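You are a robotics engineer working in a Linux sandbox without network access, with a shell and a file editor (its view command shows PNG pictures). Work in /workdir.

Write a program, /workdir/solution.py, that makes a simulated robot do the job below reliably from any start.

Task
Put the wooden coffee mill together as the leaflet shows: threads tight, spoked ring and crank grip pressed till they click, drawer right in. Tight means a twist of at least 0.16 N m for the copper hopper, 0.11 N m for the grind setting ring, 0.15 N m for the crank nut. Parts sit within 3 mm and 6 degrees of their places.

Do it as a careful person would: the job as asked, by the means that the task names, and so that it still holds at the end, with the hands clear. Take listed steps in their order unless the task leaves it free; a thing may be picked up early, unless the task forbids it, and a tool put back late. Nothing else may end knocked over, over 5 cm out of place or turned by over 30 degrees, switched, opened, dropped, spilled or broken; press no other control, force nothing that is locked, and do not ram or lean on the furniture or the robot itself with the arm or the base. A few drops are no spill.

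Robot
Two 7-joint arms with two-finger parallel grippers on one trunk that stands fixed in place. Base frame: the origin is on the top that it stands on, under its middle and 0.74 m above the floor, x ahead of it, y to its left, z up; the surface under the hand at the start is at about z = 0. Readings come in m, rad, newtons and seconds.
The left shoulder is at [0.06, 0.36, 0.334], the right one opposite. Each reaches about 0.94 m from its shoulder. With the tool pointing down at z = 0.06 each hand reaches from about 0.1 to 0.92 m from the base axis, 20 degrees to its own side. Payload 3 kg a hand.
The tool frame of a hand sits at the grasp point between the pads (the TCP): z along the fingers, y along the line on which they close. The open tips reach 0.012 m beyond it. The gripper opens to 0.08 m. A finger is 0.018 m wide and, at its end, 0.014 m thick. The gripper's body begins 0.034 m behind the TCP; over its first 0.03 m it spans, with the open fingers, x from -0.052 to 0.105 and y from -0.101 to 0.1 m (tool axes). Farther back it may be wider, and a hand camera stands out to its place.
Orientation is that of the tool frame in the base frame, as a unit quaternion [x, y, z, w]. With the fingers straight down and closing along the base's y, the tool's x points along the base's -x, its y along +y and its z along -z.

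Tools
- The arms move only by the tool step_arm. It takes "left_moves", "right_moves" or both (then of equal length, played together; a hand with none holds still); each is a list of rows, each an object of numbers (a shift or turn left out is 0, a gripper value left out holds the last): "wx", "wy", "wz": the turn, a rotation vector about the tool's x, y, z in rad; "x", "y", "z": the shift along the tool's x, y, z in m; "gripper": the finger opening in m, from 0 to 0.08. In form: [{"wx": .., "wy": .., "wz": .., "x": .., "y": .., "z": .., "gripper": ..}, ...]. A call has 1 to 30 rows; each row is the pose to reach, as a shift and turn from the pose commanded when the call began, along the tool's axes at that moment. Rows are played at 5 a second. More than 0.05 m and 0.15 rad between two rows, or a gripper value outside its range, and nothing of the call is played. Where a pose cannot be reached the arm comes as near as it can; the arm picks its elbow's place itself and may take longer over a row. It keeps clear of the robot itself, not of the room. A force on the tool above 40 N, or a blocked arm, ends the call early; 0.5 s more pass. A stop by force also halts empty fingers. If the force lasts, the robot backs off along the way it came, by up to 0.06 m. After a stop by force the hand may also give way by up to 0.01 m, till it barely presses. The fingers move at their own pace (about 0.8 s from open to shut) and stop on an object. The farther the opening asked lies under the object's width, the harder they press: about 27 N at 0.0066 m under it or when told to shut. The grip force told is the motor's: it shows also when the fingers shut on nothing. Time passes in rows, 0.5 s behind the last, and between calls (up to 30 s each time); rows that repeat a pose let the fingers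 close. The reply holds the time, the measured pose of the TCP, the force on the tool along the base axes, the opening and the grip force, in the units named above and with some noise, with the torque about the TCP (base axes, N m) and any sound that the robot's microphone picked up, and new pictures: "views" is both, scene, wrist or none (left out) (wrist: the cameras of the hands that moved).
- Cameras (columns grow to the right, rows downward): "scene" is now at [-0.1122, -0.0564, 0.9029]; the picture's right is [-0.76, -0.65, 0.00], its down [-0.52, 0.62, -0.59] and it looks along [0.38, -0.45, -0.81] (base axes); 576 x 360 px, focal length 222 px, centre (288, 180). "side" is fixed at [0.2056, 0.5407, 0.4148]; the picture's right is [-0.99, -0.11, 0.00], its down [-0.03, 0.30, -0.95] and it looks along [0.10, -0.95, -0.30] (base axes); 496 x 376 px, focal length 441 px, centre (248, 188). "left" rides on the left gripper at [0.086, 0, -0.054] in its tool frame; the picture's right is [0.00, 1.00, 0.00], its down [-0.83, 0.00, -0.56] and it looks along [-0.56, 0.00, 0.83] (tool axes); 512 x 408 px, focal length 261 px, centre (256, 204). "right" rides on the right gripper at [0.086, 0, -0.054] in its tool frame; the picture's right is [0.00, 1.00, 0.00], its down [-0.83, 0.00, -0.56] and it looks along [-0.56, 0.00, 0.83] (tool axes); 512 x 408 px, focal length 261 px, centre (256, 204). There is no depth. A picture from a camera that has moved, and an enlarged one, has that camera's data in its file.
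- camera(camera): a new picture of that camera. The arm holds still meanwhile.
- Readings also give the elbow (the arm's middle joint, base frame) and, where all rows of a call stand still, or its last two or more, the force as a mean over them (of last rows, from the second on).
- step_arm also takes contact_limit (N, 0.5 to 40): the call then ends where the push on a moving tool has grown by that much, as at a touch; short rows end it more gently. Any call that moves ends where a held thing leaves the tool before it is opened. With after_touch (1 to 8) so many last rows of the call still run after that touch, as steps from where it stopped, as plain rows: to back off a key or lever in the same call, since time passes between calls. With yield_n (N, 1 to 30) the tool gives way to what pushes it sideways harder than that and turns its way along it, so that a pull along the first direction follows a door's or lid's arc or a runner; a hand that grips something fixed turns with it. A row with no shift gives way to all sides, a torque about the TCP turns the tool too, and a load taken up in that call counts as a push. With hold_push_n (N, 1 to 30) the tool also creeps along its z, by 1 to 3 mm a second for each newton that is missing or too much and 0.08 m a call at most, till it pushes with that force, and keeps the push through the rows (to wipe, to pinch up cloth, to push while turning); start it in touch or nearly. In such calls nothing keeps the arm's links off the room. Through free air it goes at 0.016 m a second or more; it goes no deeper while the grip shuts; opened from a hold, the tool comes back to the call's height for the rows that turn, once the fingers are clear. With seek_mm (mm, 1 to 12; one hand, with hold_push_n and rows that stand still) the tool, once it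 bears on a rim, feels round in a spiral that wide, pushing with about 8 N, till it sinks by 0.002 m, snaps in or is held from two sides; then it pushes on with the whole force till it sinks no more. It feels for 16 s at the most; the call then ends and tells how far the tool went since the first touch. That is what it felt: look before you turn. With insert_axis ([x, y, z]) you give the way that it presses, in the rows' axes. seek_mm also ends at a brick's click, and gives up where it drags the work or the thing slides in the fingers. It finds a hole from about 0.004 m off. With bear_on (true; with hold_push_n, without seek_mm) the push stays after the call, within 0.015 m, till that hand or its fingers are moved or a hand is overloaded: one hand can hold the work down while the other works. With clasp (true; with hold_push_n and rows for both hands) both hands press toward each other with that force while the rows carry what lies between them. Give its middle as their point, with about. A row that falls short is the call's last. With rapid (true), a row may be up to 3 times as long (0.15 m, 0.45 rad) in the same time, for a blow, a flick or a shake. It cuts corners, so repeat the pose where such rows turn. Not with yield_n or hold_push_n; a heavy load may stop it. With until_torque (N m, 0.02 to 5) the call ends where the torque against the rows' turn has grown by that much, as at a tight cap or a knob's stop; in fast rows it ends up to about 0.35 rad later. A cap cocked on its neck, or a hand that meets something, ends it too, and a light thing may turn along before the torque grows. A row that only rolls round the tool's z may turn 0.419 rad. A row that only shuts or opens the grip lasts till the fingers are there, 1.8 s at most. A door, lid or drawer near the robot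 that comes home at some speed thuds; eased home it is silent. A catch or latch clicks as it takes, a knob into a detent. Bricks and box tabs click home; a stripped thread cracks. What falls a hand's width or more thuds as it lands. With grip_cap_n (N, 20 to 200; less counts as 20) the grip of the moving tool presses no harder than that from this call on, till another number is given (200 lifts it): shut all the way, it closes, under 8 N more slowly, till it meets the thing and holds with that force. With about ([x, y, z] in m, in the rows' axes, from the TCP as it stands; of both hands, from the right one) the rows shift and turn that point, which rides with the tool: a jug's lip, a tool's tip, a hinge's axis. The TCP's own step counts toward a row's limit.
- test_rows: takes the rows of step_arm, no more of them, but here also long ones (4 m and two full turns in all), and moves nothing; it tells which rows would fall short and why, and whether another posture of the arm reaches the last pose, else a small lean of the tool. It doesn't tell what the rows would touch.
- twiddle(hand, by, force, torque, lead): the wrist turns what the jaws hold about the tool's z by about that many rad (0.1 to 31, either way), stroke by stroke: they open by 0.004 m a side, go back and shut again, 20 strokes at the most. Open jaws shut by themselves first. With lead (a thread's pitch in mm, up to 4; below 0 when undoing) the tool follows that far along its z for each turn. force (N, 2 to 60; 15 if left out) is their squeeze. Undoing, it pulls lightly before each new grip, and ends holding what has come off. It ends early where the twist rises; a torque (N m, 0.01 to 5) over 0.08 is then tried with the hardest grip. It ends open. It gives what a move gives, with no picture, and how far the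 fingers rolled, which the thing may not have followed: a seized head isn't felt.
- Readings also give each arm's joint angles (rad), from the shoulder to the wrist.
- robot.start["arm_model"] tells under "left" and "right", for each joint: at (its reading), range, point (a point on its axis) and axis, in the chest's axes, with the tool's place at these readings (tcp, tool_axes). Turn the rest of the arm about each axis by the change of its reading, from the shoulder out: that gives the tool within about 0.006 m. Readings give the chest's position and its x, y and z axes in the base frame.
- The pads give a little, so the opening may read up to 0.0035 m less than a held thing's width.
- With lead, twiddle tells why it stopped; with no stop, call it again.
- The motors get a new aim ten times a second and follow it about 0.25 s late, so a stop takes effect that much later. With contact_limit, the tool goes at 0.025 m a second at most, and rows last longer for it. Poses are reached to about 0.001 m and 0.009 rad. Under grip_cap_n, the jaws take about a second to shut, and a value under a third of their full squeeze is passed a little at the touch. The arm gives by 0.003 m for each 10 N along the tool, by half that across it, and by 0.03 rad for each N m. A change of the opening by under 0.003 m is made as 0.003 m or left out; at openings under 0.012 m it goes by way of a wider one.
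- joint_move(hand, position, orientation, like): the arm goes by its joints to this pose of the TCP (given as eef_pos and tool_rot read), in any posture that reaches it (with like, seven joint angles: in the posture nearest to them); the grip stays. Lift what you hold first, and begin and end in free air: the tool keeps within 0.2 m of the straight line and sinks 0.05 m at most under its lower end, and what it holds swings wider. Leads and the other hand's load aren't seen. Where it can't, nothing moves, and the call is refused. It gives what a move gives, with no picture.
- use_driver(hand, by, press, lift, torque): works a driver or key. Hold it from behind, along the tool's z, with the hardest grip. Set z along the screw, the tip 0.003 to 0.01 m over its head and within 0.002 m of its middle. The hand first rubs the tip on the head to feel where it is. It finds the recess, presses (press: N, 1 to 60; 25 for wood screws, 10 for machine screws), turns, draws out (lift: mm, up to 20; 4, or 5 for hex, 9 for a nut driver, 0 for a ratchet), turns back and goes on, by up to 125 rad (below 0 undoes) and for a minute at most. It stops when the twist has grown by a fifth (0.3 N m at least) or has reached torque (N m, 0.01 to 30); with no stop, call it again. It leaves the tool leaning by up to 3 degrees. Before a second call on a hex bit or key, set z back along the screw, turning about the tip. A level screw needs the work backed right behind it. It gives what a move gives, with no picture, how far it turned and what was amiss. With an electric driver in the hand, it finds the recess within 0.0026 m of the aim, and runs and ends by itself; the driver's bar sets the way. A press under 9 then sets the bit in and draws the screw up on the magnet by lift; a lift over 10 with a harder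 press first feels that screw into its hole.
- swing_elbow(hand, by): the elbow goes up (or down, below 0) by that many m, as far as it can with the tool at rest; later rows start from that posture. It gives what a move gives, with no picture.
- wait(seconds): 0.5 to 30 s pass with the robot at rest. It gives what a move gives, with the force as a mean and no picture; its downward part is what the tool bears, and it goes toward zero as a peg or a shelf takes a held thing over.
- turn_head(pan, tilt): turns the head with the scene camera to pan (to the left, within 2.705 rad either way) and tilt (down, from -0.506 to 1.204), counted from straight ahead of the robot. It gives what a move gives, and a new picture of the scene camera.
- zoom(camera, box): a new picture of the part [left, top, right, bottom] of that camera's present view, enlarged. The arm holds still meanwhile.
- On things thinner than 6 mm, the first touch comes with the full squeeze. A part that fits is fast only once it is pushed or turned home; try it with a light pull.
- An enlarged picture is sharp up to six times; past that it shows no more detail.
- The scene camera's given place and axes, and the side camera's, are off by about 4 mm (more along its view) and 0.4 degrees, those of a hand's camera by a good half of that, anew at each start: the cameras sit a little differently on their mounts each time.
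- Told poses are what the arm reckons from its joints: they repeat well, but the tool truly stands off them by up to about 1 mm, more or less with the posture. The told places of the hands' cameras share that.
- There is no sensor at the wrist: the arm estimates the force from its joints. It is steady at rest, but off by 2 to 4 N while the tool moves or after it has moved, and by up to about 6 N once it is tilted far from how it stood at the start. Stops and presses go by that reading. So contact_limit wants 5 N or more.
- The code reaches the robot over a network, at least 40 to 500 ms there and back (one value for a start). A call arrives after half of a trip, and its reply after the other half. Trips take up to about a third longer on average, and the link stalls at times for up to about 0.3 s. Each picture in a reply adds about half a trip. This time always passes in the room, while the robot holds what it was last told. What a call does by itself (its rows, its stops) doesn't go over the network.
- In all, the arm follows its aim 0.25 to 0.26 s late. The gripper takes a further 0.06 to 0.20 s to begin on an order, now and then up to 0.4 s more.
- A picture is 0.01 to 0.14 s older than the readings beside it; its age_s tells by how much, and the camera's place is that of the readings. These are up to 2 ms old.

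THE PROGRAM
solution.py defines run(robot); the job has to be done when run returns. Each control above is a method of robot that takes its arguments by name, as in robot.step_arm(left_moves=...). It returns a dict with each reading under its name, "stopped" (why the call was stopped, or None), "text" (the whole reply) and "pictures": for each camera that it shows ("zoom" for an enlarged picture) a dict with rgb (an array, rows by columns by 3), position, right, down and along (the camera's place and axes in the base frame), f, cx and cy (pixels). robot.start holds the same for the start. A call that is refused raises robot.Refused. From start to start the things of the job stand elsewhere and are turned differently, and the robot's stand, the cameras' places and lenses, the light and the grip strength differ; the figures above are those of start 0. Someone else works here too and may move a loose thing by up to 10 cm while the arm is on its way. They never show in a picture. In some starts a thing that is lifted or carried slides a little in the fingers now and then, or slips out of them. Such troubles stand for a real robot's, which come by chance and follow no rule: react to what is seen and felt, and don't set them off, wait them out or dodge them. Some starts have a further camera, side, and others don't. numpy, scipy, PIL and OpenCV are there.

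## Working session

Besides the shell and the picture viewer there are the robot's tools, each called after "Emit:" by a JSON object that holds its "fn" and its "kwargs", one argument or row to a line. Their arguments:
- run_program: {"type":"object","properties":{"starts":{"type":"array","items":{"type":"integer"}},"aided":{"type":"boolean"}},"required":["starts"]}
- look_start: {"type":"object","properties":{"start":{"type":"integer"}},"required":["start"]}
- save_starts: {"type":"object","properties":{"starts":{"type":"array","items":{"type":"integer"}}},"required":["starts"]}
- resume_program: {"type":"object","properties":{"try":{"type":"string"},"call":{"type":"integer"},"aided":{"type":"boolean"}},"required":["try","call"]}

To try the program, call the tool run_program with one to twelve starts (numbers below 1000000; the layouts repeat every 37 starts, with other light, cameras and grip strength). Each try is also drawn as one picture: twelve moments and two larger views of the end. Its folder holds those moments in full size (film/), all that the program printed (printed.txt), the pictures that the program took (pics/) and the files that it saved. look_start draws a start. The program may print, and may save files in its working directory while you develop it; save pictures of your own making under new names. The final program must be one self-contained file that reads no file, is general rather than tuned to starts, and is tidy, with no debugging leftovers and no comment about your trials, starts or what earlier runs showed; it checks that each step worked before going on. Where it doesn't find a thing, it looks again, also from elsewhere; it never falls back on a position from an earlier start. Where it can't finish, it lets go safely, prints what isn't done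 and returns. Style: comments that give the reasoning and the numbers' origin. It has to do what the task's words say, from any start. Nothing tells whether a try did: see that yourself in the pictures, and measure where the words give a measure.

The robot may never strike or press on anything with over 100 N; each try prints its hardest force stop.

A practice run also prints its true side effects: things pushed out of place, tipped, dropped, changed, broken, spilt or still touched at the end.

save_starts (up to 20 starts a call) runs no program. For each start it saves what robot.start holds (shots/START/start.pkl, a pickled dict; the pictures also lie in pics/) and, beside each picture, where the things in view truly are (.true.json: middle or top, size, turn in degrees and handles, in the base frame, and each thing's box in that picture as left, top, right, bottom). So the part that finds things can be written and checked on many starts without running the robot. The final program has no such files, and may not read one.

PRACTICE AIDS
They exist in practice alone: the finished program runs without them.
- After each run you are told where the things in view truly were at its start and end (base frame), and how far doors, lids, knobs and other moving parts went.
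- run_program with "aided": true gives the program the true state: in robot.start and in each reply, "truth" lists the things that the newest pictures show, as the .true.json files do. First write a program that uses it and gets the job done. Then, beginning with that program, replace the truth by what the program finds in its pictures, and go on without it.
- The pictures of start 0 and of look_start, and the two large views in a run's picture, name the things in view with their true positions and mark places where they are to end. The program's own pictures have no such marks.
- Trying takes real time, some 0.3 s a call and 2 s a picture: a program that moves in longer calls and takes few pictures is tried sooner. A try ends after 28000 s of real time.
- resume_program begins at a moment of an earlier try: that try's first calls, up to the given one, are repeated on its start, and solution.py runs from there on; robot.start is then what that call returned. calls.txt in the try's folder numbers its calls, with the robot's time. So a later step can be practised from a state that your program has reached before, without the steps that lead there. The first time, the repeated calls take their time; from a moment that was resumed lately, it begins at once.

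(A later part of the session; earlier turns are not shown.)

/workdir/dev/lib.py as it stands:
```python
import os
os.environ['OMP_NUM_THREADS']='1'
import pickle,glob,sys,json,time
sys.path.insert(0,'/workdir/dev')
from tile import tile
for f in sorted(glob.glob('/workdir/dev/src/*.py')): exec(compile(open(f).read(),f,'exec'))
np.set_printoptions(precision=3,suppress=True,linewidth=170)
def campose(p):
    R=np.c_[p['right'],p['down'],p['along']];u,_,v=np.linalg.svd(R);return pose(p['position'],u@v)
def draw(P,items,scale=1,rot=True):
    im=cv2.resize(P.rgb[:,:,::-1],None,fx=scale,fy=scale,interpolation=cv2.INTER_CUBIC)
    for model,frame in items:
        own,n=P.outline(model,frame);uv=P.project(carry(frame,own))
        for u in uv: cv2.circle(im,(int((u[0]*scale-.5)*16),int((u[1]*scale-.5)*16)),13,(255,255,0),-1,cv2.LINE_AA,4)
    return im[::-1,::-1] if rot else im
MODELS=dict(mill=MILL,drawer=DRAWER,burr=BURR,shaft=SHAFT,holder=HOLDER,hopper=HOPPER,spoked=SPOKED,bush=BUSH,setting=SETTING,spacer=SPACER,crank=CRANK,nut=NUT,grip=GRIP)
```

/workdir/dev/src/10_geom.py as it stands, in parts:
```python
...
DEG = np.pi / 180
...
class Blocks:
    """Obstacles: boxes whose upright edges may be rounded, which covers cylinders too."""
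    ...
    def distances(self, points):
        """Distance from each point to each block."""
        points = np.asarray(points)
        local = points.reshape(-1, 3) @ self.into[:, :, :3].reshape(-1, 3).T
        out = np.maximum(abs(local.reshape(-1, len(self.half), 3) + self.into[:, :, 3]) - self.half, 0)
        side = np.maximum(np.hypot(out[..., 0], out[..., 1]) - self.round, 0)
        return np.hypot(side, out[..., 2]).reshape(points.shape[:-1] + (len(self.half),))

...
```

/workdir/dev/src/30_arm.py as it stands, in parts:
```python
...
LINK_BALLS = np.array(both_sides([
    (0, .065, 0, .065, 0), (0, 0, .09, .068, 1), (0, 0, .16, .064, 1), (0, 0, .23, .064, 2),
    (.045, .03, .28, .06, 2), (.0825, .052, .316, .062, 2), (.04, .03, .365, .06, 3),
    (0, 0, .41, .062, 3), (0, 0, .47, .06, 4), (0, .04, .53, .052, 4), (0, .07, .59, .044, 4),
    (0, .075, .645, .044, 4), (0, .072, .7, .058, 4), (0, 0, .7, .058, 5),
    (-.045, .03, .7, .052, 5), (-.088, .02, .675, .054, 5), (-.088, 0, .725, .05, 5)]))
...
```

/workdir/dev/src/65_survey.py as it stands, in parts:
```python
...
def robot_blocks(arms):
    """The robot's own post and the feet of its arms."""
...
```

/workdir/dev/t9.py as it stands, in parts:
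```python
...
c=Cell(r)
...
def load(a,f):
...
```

Emit:
{"fn": "run_program", "kwargs": {
  "starts": [13],
  "aided": true
}}

```text
start 13: the program ran to its end; ended at 131 s after 296 calls; force stops 0; side effects: none; picture: runs/041_start13/film.png
truly, at the start (base frame, m): wooden coffee mill middle [0.427, -0.416, 0.04], turned -87.0 degrees; grounds drawer middle [0.096, -0.571, 0.022], turned 110.0 degrees; ring burr middle [0.226, -0.571, 0.01], turned 165.0 degrees; burr shaft middle [0.461, -0.542, 0.066], turned -118.0 degrees; bronze bush middle [0.207, -0.479, 0.012], turned 120.0 degrees; crank spacer middle [0.299, -0.505, 0.004], turned -154.0 degrees; mill crank middle [0.305, -0.301, 0.012], turned 69.0 degrees; copper hopper middle [0.216, -0.325, 0.028], turned 118.0 degrees; spoked bearing ring middle [0.41, -0.169, 0.01], turned -174.0 degrees; grind setting ring middle [0.409, -0.295, 0.01], turned -147.0 degrees; crank nut middle [0.13, -0.445, 0.009], turned 68.0 degrees; crank grip middle [0.214, -0.174, 0.014], turned 85.0 degrees; mesh filter middle [0.44, -0.05, 0.032], turned -90.0 degrees; walnut post middle [0.475, 0.13, 0.074], turned -90.0 degrees; leaflet middle [0.624, 0.135, 0.133], turned -90.0 degrees; teal dripper middle [0.31, -0.061, 0.033], turned -90.0 degrees
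truly, at the end (base frame, m): wooden coffee mill middle [0.427, -0.416, 0.04], turned -87.0 degrees; grounds drawer middle [0.096, -0.571, 0.022], turned 110.0 degrees; ring burr middle [0.226, -0.571, 0.01], turned 165.0 degrees; burr shaft middle [0.461, -0.542, 0.066], turned -118.0 degrees; bronze bush middle [0.207, -0.479, 0.012], turned 120.0 degrees; crank spacer middle [0.299, -0.505, 0.004], turned -154.0 degrees; mill crank middle [0.305, -0.301, 0.012], turned 69.0 degrees; copper hopper middle [0.216, -0.325, 0.028], turned 118.0 degrees; spoked bearing ring middle [0.41, -0.169, 0.01], turned -174.0 degrees; grind setting ring middle [0.409, -0.295, 0.01], turned -147.0 degrees; crank nut middle [0.13, -0.445, 0.009], turned 68.0 degrees; crank grip middle [0.214, -0.174, 0.014], turned 85.0 degrees; leaflet middle [0.622, -0.396, 0.133], turned -90.0 degrees
280
```

```bash
cd /workdir/dev; cat > t11.py <<'E'
from t9 import *
C=load(c.right,'../runs/041_start13/self.pkl'); o=np.r_[c.right.shoulder[:2],0]; W=own>=4
rr=np.r_[hand[:,3],LINK_BALLS[W,3]]; grp=np.r_[np.where(cam,2,np.where(fing,0,1)),np.full(W.sum(),3)]
for kind in(1,0):
    rows=[]
    for L,H,op,left,q in C[kind]:
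        P=np.vstack([H,L[W]])+o; d=Blocks(robot_blocks(c.arms)[:2]).distances(P)-rr[:,None]; i,b=np.unravel_index(d.argmin(),d.shape)
        rows.append((grp[i],b,P[i,2]*1e3,np.arctan2(P[i,1],P[i,0])/DEG,d.min()*1e3))
    rows=np.array(rows); print('hit' if kind else 'free',len(rows))
    for G in range(4):
        for lo,hi in((0,50),(50,100),(100,150),(150,220),(220,300),(300,600)):
            x=[(lambda v:'%d..%d(%d)'%(v.min(),v.max(),len(v)) if len(v) else '-')(rows[(rows[:,0]==G)&(rows[:,2]>=lo)&(rows[:,2]<hi)&(rows[:,3]>=a0)&(rows[:,3]<a0+45),4]) for a0 in(-135,-90,-45,0,45)]
            if kind and set(x)!={'-'}: print(G,'z',lo,x)
E
python3 t11.py
```

```text
hit 115
0 z 0 ['-', '-', '-3..3(6)', '-', '-']
0 z 50 ['-', '0..0(1)', '-3..-3(1)', '-', '-7..-6(2)']
0 z 100 ['-', '-10..-10(3)', '-', '-10..-10(1)', '-11..-11(1)']
0 z 150 ['-', '-11..-11(2)', '-', '-', '-11..-11(1)']
1 z 0 ['-', '-', '-3..-3(1)', '-', '-']
1 z 50 ['-', '-', '-', '-17..-17(1)', '0..0(1)']
1 z 100 ['-', '-', '-', '-30..-10(4)', '-30..-24(2)']
1 z 150 ['-', '-20..-20(1)', '-18..-16(2)', '-', '-31..-31(1)']
2 z 50 ['-', '-', '-21..-21(1)', '-', '-']
2 z 100 ['-', '-21..-21(1)', '-21..-21(6)', '-21..-21(2)', '-21..-5(3)']
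2 z 150 ['-', '-21..-13(3)', '-21..-2(6)', '-21..-1(8)', '-21..-21(7)']
2 z 220 ['-21..-21(1)', '-21..-21(1)', '-', '-21..-19(5)', '-21..-21(1)']
3 z 220 ['-', '-53..-8(3)', '-39..-21(3)', '-31..-7(3)', '-48..-18(2)']
3 z 300 ['-', '-58..-23(5)', '-57..-26(10)', '-52..-21(9)', '-36..-8(2)']
free 275
```

```bash
cd /workdir; ls dev dev/src; wc -l dev/src/*.py
```

```text
dev:
build.sh
cal.py
col.py
col2.py
ed.py
f0.txt
f1.txt
feas.py
hooks.py
kin0.py
lay0.png
lay1.png
layouts.py
leaf.png
lib.py
lk.py
meas.py
mkstate.py
mont.py
o.png
o1.png
o2.png
o3.png
off.py
ortho.py
p.sh
pics.py
poses.pkl
s.sh
sct.py
sct2.py
self.pkl
src
src_v1
src_v2
src_v3
st.py
state.py
sv.py
svt.py
t.py
t10.py
t11.py
t2.py
t3.py
t4.py
t5.py
t6.py
t7.py
t8.py
t9.py
tile.py
tint.py
truth.py
unf.py
wire.py
wire2.py
x1.py
x10.py
x11.py
x12.py
x13.py
x14.py
x2.py
x3.py
x4.py
x5.py
x6.py
x7.py
x8.py
x9.py
x_cell.py
x_kin.py
x_lib.py

dev/src:
10_geom.py
15_solids.py
20_parts.py
30_arm.py
40_vision.py
45_scan.py
50_cell.py
55_planning.py
60_handling.py
65_survey.py
70_job.py
   154 dev/src/10_geom.py
   124 dev/src/15_solids.py
   158 dev/src/20_parts.py
   387 dev/src/30_arm.py
   192 dev/src/40_vision.py
   111 dev/src/45_scan.py
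   148 dev/src/50_cell.py
   202 dev/src/55_planning.py
   209 dev/src/60_handling.py
   246 dev/src/65_survey.py
   549 dev/src/70_job.py
  2480 total
```

```bash
cd /workdir; cat dev/src/10_geom.py dev/src/15_solids.py dev/src/20_parts.py
```

```text
import contextlib
import copy
import itertools
import re
from types import SimpleNamespace

import cv2
import numpy as np
from scipy import ndimage
from scipy.optimize import least_squares
from scipy.spatial import cKDTree
from scipy.spatial.transform import Rotation

# --------------------------------------------------------------------------------------
# Geometry. A pose is a 4 x 4 matrix; lengths are in metres, angles in radians.
# --------------------------------------------------------------------------------------
MM = 0.001
DEG = np.pi / 180
UP = np.array([0.0, 0.0, 1.0])


class Trouble(Exception):
    """A step did not work out; the message says what was seen or felt."""


def turn(axis, angle):
    """Rotation matrices about coordinate axis 0, 1 or 2, for any array of angles."""
    angle = np.asarray(angle, float)
    i, j = (axis + 1) % 3, (axis + 2) % 3
    rot = np.zeros(angle.shape + (3, 3))
    rot[..., axis, axis] = 1
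    rot[..., i, i] = rot[..., j, j] = np.cos(angle)
    rot[..., j, i] = np.sin(angle)
    rot[..., i, j] = -np.sin(angle)
    return rot


def pose(place=(0, 0, 0), rot=np.eye(3)):
    matrix = np.eye(4)
    matrix[:3, :3], matrix[:3, 3] = rot, place
    return matrix


def upright(x, y, z=0.0, yaw=0.0):
    return pose((x, y, z), turn(2, yaw))


def inverse(frame):
    return pose(-frame[:3, :3].T @ frame[:3, 3], frame[:3, :3].T)


def carry(frame, points):
    """Points given in a frame, expressed in that frame's parent."""
    return np.asarray(points, float) @ frame[:3, :3].T + frame[:3, 3]


def shifted(frame, by):
    return pose(frame[:3, 3] + by, frame[:3, :3])


def swung(frame, centre, rotvec):
    """The frame after a turn about a point."""
    rot = Rotation.from_rotvec(rotvec).as_matrix()
    return pose(centre + rot @ (frame[:3, 3] - centre), rot @ frame[:3, :3])


def rotvec_of(rot):
    return Rotation.from_matrix(rot).as_rotvec()


def wrap(angle, period=2 * np.pi):
    return (angle + period / 2) % period - period / 2


def yaw_of(frame):
    return np.arctan2(frame[1, 0], frame[0, 0])


def tilt_of(frame):
    return np.arccos(np.clip(frame[2, 2], -1, 1))


def norm(vectors):
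    return np.linalg.norm(vectors, axis=-1)


def unit(vectors):
    return vectors / np.maximum(norm(vectors), 1e-12)[..., None]


def hand_rot(yaw, pitch=0.0):
    """Fingers down with the camera on the robot's side at yaw 0; pitch lifts the camera."""
    return turn(2, yaw) @ turn(1, pitch) @ np.diag([-1.0, 1.0, -1.0])


def between(start, end, step, step_angle):
    """Evenly spaced poses on the straight way from start (left out) to end."""
    shift = end[:3, 3] - start[:3, 3]
    spin = rotvec_of(end[:3, :3] @ start[:3, :3].T)
    count = max(1, int(np.ceil(max(norm(shift) / step, norm(spin) / step_angle) - 1e-6)))
    return [shifted(swung(start, start[:3, 3], spin * k / count), shift * k / count)
            for k in range(1, count + 1)]


def along(way, step, step_angle):
    """A list of poses with the gaps filled in."""
    return way[:1] + [frame for a, b in zip(way, way[1:]) for frame in between(a, b, step, step_angle)]


def swept(frames, balls):
    """Where balls (x, y, z, radius) come to be at each of these poses, as one array."""
    frames = np.asarray(frames)
    centres = balls[:, :3] @ np.swapaxes(frames[:, :3, :3], 1, 2) + frames[:, None, :3, 3]
    return np.c_[centres.reshape(-1, 3), np.tile(balls[:, 3], len(frames))]


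class Blocks:
    """Obstacles: boxes whose upright edges may be rounded, which covers cylinders too."""

    def __init__(self, blocks):
        """blocks: (pose of the middle, half sizes, rounding radius) each."""
        self.into = np.array([inverse(frame)[:3] for frame, _, _ in blocks])
        self.half = np.array([half for _, half, _ in blocks], float)
        self.round = np.array([radius for _, _, radius in blocks], float)

    def distances(self, points):
        """Distance from each point to each block."""
        points = np.asarray(points)
        local = points.reshape(-1, 3) @ self.into[:, :, :3].reshape(-1, 3).T
        out = np.maximum(abs(local.reshape(-1, len(self.half), 3) + self.into[:, :, 3]) - self.half, 0)
        side = np.maximum(np.hypot(out[..., 0], out[..., 1]) - self.round, 0)
        return np.hypot(side, out[..., 2]).reshape(points.shape[:-1] + (len(self.half),))

    def distance(self, points):
        return self.distances(points).min(-1)


def box_block(frame, x, y, z):
    """The block that spans these ranges in a frame."""
    span = np.array([x, y, z], float)
    return frame @ pose(span.mean(1)), np.diff(span)[:, 0] / 2, 0.0


def round_block(frame, radius, z):
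    return frame @ pose((0, 0, np.mean(z))), (0, 0, (z[1] - z[0]) / 2), radius


def block_corners(block, margin):
    """Points whose hull is the block with a margin round it."""
    frame, half, radius = block
    ring = turn(2, np.arange(10, 360, 20) * DEG)[:, :, 0]
    outward = np.vstack([ring + UP, ring - UP])
    return carry(frame, np.sign(outward) * half + outward * (radius + margin, radius + margin, margin))


# --------------------------------------------------------------------------------------
# Shapes. A part is a few turned solids and bricks; from them come the edges that a camera
# should see and what they hide.
# --------------------------------------------------------------------------------------
class Lathe:
    """A turned solid, from its half section: (radius, height) in mm, anticlockwise."""
    AROUND = np.linspace(0, 2 * np.pi, 40, endpoint=False)

    def __init__(self, section, frame=np.eye(4)):
        self.frame = frame
        self.start = np.array(section, float) * MM
        self.run = np.roll(self.start, -1, 0) - self.start
        self.normal = unit(self.run[:, ::-1] * (1, -1))
        before = np.roll(self.normal, 1, 0)
        # A bend of under 35 degrees stands for a smooth curve and draws no line.
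        self.sharp = ((before * self.normal).sum(1) < np.cos(35 * DEG)) & (self.start[:, 0] > 0)
        self.outward = unit(before + self.normal)

    @staticmethod
    def spun(section, angles):
        """Section points (n, 2) turned to angles (n, m) or (m,)."""
        radius, height = section[:, :1], section[:, 1:]
        return np.stack(np.broadcast_arrays(radius * np.cos(angles), radius * np.sin(angles), height), -1)

    def edges(self, eye):
        """Points on rims and outlines, the edge's direction there, and the way out of the solid."""
        rims = self.spun(self.start[self.sharp], self.AROUND)
        parts = [(rims, np.cross(UP, rims), self.spun(self.outward[self.sharp], self.AROUND))]
        # An outline runs where the line of sight grazes the surface.
        counts = np.where(abs(self.normal[:, 0]) > 0.05, np.clip(norm(self.run) / 0.002, 1, 16), 0)
        side = np.repeat(np.arange(len(counts)), counts.astype(int))
        share = np.concatenate([(np.arange(n) + 0.5) / max(n, 1) for n in counts.astype(int)])
        on, normal = self.start[side] + share[:, None] * self.run[side], self.normal[side]
        cosine = (on[:, 0] - normal[:, 1] * (eye[2] - on[:, 1]) / normal[:, 0]) / np.hypot(*eye[:2])
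        real = (abs(cosine) < 1) & (on[:, 0] > 0)
        angles = np.arctan2(eye[1], eye[0]) + np.arccos(cosine[real])[:, None] * (1, -1)
        points, normals = self.spun(on[real], angles), self.spun(normal[real], angles)
        parts.append((points, np.cross(normals, points - eye), normals))
        return [np.vstack([part[k].reshape(-1, 3) for part in parts]) for k in range(3)]

    def hits(self, eye, rays):
        """For each ray, the share of its length at which it first meets the solid."""
        a, b = self.normal.T
        offset = (self.normal * self.start).sum(1) - b * eye[2]
        flat, rise = rays[:, :2], rays[:, 2:]
        square = a ** 2 * (flat ** 2).sum(1)[:, None] - (b * rise) ** 2
        linear = a ** 2 * (flat @ eye[:2])[:, None] + offset * b * rise
        root = np.sqrt(np.maximum(linear ** 2 - square * (a ** 2 * (eye[:2] @ eye[:2]) - offset ** 2), 0))
        share = (-linear + np.array([root, -root])) / np.where(square == 0, 1e-20, square)
        radius = np.hypot(eye[0] + share * rays[:, :1], eye[1] + share * rays[:, 1:2]) - self.start[:, 0]
        height = eye[2] + share * rise - self.start[:, 1]
        on_side = (radius * self.run[:, 0] + height * self.run[:, 1]) / (self.run ** 2).sum(1)
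        real = (abs(radius * a + height * b) < 1e-6) & (on_side >= 0) & (on_side <= 1) & (share > 0)
        return np.where(real, share, np.inf).min((0, 2))

    def skin(self):
        """Points all over the surface."""
        return self.spun(self.start + self.run / 2, self.AROUND[::2]).reshape(-1, 3)

    def reach(self, direction):
        """How far the solid extends in a direction."""
        return (self.start @ (norm(direction[:2]), direction[2])).max()


class Brick:
    """A box that spans these x, y and z ranges (mm)."""

    def __init__(self, x, y, z):
        span = np.array([x, y, z], float) * MM
        self.frame = pose(span.mean(1))
        self.half = np.diff(span)[:, 0] / 2
        points, directions, outward = [], [], []
        for axis, signs in itertools.product(range(3), itertools.product((-1, 1), repeat=2)):
            count = int(np.clip(self.half[axis] / 0.001, 2, 22))
            corner = np.tile(np.insert(np.array(signs, float), axis, 0), (count, 1))
            outward.append(unit(corner))
            corner[:, axis] = (2 * np.arange(count) + 1) / count - 1
            points.append(corner * self.half)
            directions.append(np.tile(np.eye(3)[axis], (count, 1)))
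        self.lines = np.vstack(points), np.vstack(directions), np.vstack(outward)

    def edges(self, eye):
        return self.lines

    def hits(self, eye, rays):
        shares = (np.array([-self.half, self.half])[:, None] - eye) / np.where(rays == 0, 1e-20, rays)
        enter, leave = shares.min(0).max(1), shares.max(0).min(1)
        return np.where((enter < leave) & (leave > 0), np.maximum(enter, 0), np.inf)

    def skin(self):
        grid = np.array(list(itertools.product((-1, -0.6, -0.2, 0.2, 0.6, 1), repeat=3)))
        return grid[(abs(grid) == 1).sum(1) == 1] * self.half

    def reach(self, direction):
        return self.half @ abs(direction)


class Wire:
    """Straight edges, each given by its two ends (mm); they hide nothing."""

    def __init__(self, ends):
        self.frame = np.eye(4)
        start, end = np.array(ends, float).transpose(1, 0, 2) * MM
        self.points = np.linspace(start, end, 14).reshape(-1, 3)
        self.directions = np.tile(end - start, (14, 1))

    def edges(self, eye):
        return self.points, self.directions, 0 * self.points

    def hits(self, eye, rays):
        return np.full(len(rays), np.inf)

    def skin(self):
        return self.points


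def hidden(eye, points, solids):
    """Which points lie behind one of the (solid, pose of its part) pairs."""
    behind = np.zeros(len(points), bool)
    for solid, frame in solids:
        into = inverse(frame @ solid.frame)
        behind |= solid.hits(carry(into, eye), (points - eye) @ into[:3, :3].T) < 0.999
    return behind


class Model:
    """The shape of a part. Its origin is under its middle as it stands upright."""

    def __init__(self, name, solids, bulk=None, round_=True):
        self.name, self.solids, self.round = name, solids, round_
        self.skin = np.vstack([carry(solid.frame, solid.skin()) for solid in solids])
        self.low, self.high = self.skin.min(0), self.skin.max(0)
        self.middle, self.size = (self.low + self.high) / 2, norm(self.high - self.low)
        self.radius, self.height = norm(self.skin[:, :2]).max(), self.high[2]
        if round_:
            self.middle[:2] = 0
            self.size = np.hypot(2 * self.radius, self.height)
        # As an obstacle it is a few blocks, as a load a few balls.
        self.bulk = bulk or [round_block(np.eye(4), self.radius, (0, self.height))]
        cells = np.unique(np.round(self.skin / 0.025), axis=0, return_inverse=True)[1].ravel()
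        groups = [self.skin[cells == k] for k in range(cells.max() + 1)]
        self.balls = np.array([[*g.mean(0), norm(g - g.mean(0)).max() + MM] for g in groups])

    def resting(self, rot):
        """The pose in which the part, turned like this, has its middle over the origin and touches the table."""
        depth = max(solid.reach(solid.frame[:3, :3].T @ -rot[2]) - rot[2] @ solid.frame[:3, 3]
                    for solid in self.solids)
        return pose(np.r_[-(rot @ self.middle)[:2], depth], rot)

    @property
    def on_side(self):
        """How a round part is turned when it has fallen over: with its middle as low as can be."""
        return min(turn(1, np.arange(70, 110) * DEG), key=lambda rot: carry(self.resting(rot), self.middle)[2])


def joined(name, members):
    """One model made of (model, pose) members."""
    solids = []
    for model, frame in members:
        for solid in map(copy.copy, model.solids):
            solid.frame = frame @ solid.frame
            solids.append(solid)
    return Model(name, solids, round_=False)


def box(x, y, z):
    return box_block(np.eye(4), *np.array([x, y, z]) * MM)


def drum(radius, z, x=0):
    return round_block(pose((x * MM, 0, 0)), radius * MM, np.array(z) * MM)


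def tube(inner, outer, low, high, chamfer=0.7):
    c = chamfer
    return [(inner + c, low), (outer - c, low), (outer, low + c), (outer, high - c),
            (outer - c, high), (inner + c, high), (inner, high - c), (inner, low + c)]


def lid(inner, outer, high, chamfer=0.7):
    """The chamfered top of a section, from the outside in."""
    return tube(inner, outer, 0, high, chamfer)[3:7]


def pin(radius, low, high, chamfer=0.7):
    return [(radius, low), (radius, high - chamfer), (radius - chamfer, high), (0, high)]


# All sizes in mm, measured by laying these shapes on enlarged pictures of the parts.
# The mill opens to its -y. The drawer's knob is at its -y, the crank's hub is its origin.
MILL = Model("mill body", [
    Brick((-64.8, 64.8), (-64.8, 64.8), (0, 9.7)), Brick((-52, 52), (-52, 52), (63.5, 70)),
    Brick((-52, -38.2), (-52, 52), (10, 63.5)), Brick((38.2, 52), (-52, 52), (10, 63.5)),
    Brick((-38.2, 38.2), (-52, 52), (48, 63.5)), Brick((-38.2, 38.2), (40, 52), (10, 48)),
    Lathe([(21.4, 70), (25.6, 70)] + lid(21.4, 25.6, 80, 1)),
    Lathe([(0, 70), (4.5, 70), (0, 70.05)])]
    + [Lathe([(0, 70), (3.3, 70), (2.3, 71.4), (0, 72)], pose((x, y, 0)))
       for x, y in itertools.product((-0.0433, 0.0433), repeat=2)],
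    [box((-65, 65), (-65, 65), (0, 10)), box((-52, 52), (-52, 52), (0, 70)), drum(25.6, (0, 80))], False)
DRAWER = Model("drawer", [
    Brick((-37, 37), (-32, 56.5), (0, 4)), Brick((-37, -33.3), (-32, 56.5), (0, 34.7)),
    Brick((33.3, 37), (-32, 56.5), (0, 34.7)), Brick((-37, 37), (52.8, 56.5), (0, 34.7)),
    Brick((-37, 37), (-32, -28.3), (0, 34.7)), Brick((-44, 44), (-37.7, -32), (0, 44)),
    Lathe([(0, 0), (4, 0), (4, 8.2), (9, 11.8), (9, 15.5), (5, 18.9), (0, 19.5)],
          pose((0, -0.0377, 0.019), turn(0, np.pi / 2)))],
    [box((-37, 37), (-32, 57), (0, 35)), box((-44, 44), (-38, -32), (0, 44)),
     box((-9, 9), (-57, -38), (10, 28))], False)
BURR = Model("ring burr", [Lathe(tube(15, 21, 0, 20, 1))])
SHAFT = Model("burr shaft", [
    Lathe([(0, 0), (3.3, 0), (4, 0.7), (4, 14), (13.8, 14), (13.8, 17.7), (6.6, 33.8), (0, 33.8)]),
    Lathe([(0, 33.8), (4, 33.8), (4, 103.5), (0, 103.5)]),
    Lathe([(0, 112.5)] + pin(2.45, 112.5, 125, 0.9))],
    [drum(14, (0, 34)), drum(4, (0, 125))])
SQUARE = Model("shaft's square", [Brick((-2.65, 2.65), (-2.65, 2.65), (103.5, 112.5))], round_=False)
HOLDER = Model("shaft holder", [      # its origin is under the hole for the shaft
    Brick((-30, 100), (-28, 28), (0, 16.2)),
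    Lathe([(0, 16.2)] + pin(3.7, 16.2, 28, 0.3), pose((0.07, 0, 0)))],
    [box((-30, 100), (-28, 28), (0, 16)), drum(4, (0, 28), 70)], False)
HOPPER = Model("copper hopper", [
    Lathe([(26, 0), (29.6, 0)] + lid(26, 29.6, 55) + [(26, 29), (18, 21.5), (18, 20.5), (26, 20.5)])])
SPOKED = Model("spoked ring", [
    Lathe([(22.1, 0), (25.6, 0), (25.6, 5), (28.9, 5), (29.6, 5.7)] + lid(22.1, 29.6, 12)),
    Lathe(tube(7.3, 11.6, 3, 20))], [drum(29.6, (0, 12)), drum(11.6, (0, 20))])
BUSH = Model("bronze bush", [
    Lathe([(4.3, 0), (6.3, 0), (6.9, 0.6), (6.9, 15.2), (9.3, 15.2), (10, 15.9)] + lid(4.3, 10, 23))])
SETTING = Model("grind setting ring", [
    Lathe([(12, 0), (19.9, 0), (19.9, 15.5), (18.9, 16.2), (19.4, 16.8)] + lid(4.4, 19.4, 20)
          + [(4.4, 16), (12, 16)])])
SPACER = Model("crank spacer", [Lathe(tube(4.4, 10, 0, 9))])
CRANK_LENGTH = 0.072
CRANK = Model("crank", [
    Brick((-9, -3.25), (-9, 9), (0, 10)), Brick((3.25, 9), (-9, 9), (0, 10)),
    Brick((-3.25, 3.25), (-9, -3.25), (0, 10)), Brick((-3.25, 3.25), (3.25, 9), (0, 10)),
    Brick((9, 66), (-6.7, 6.7), (1.2, 8.7)),
    Lathe([(0, 0), (9, 0), (9, 10)] + pin(3.5, 10, 23), pose((CRANK_LENGTH, 0, 0)))],
    [box((-9, 81), (-9, 9), (0, 10)), drum(3.5, (0, 23), 72)], False)
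NUT = Model("crank nut", [
    Lathe([(2.5, 0), (6.1, 0), (6.1, 4), (12.2, 4), (12.2, 13.5), (11.5, 14), (8.6, 14), (7.8, 15.6),
           (6.4, 16.9), (4.6, 17.8), (2.4, 18.3), (0, 18.5), (0, 12), (2.5, 12)])])
GRIP = Model("crank grip", [
    Lathe([(3.9, 0), (11.3, 0), (12, 0.7), (12, 14.6), (11.6, 15.2), (14.4, 22.3), (14.3, 26.5), (11.6, 32.8),
           (9, 34.9), (4.5, 36.7), (0, 37.1), (0, 13), (3.9, 13)])])
# The leaflets are A3 sheets that lean back by 30 degrees; the origin is under the lower edge.
SHEET = [(0, -210, 4), (0, 210, 4), (150, 210, 262), (150, -210, 262)]
LEAFLET = Model("leaflet", [Wire(list(zip(SHEET, SHEET[1:] + SHEET[:1])))], round_=False)
# The inner edges of the posts beside the mill's opening.
POSTS = Model("mill's opening", [Wire([[(x, -52.5, 14), (x, -52.5, 46)] for x in (-38.2, 38.2)])], round_=False)

# Tints against the table, measured in pictures: hue and its spread in degrees, and least strength.
STEEL, BEECH, WALNUT, COPPER = (-135, 20, 0.075), (22, 20, 0.045), (39, 15, 0.09), (26, 13, 0.13)
GREEN, ROSEWOOD, BRASS = (178, 20, 0.3), (-15, 30, 0.07), (62, 16, 0.1)
# Large parts are looked for first.
MATERIALS = {MILL: (STEEL, WALNUT, BRASS), HOLDER: (BEECH,), DRAWER: (BEECH, ROSEWOOD, BRASS), SHAFT: (STEEL,),
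             HOPPER: (COPPER,), SPOKED: (STEEL,), CRANK: (STEEL,), BURR: (STEEL,), SETTING: (GREEN,),
             GRIP: (ROSEWOOD,), NUT: (BRASS,), BUSH: (COPPER,), SPACER: (STEEL,)}


class Thing:
    """A part, and where it is believed to be (None: not known)."""

    def __init__(self, model, frame=None):
        self.model, self.frame = model, frame
        self.hint = None        # where it was when it got lost

    def lose(self, place):
        self.frame, self.hint = None, place

    @property
    def middle(self):
        return carry(self.frame, self.model.middle)

    @property
    def blocks(self):
        return [(self.frame @ middle, half, radius) for middle, half, radius in self.model.bulk]

    @property
    def lies(self):
        return tilt_of(self.frame) > 0.5

    def __str__(self):
        return self.model.name
```

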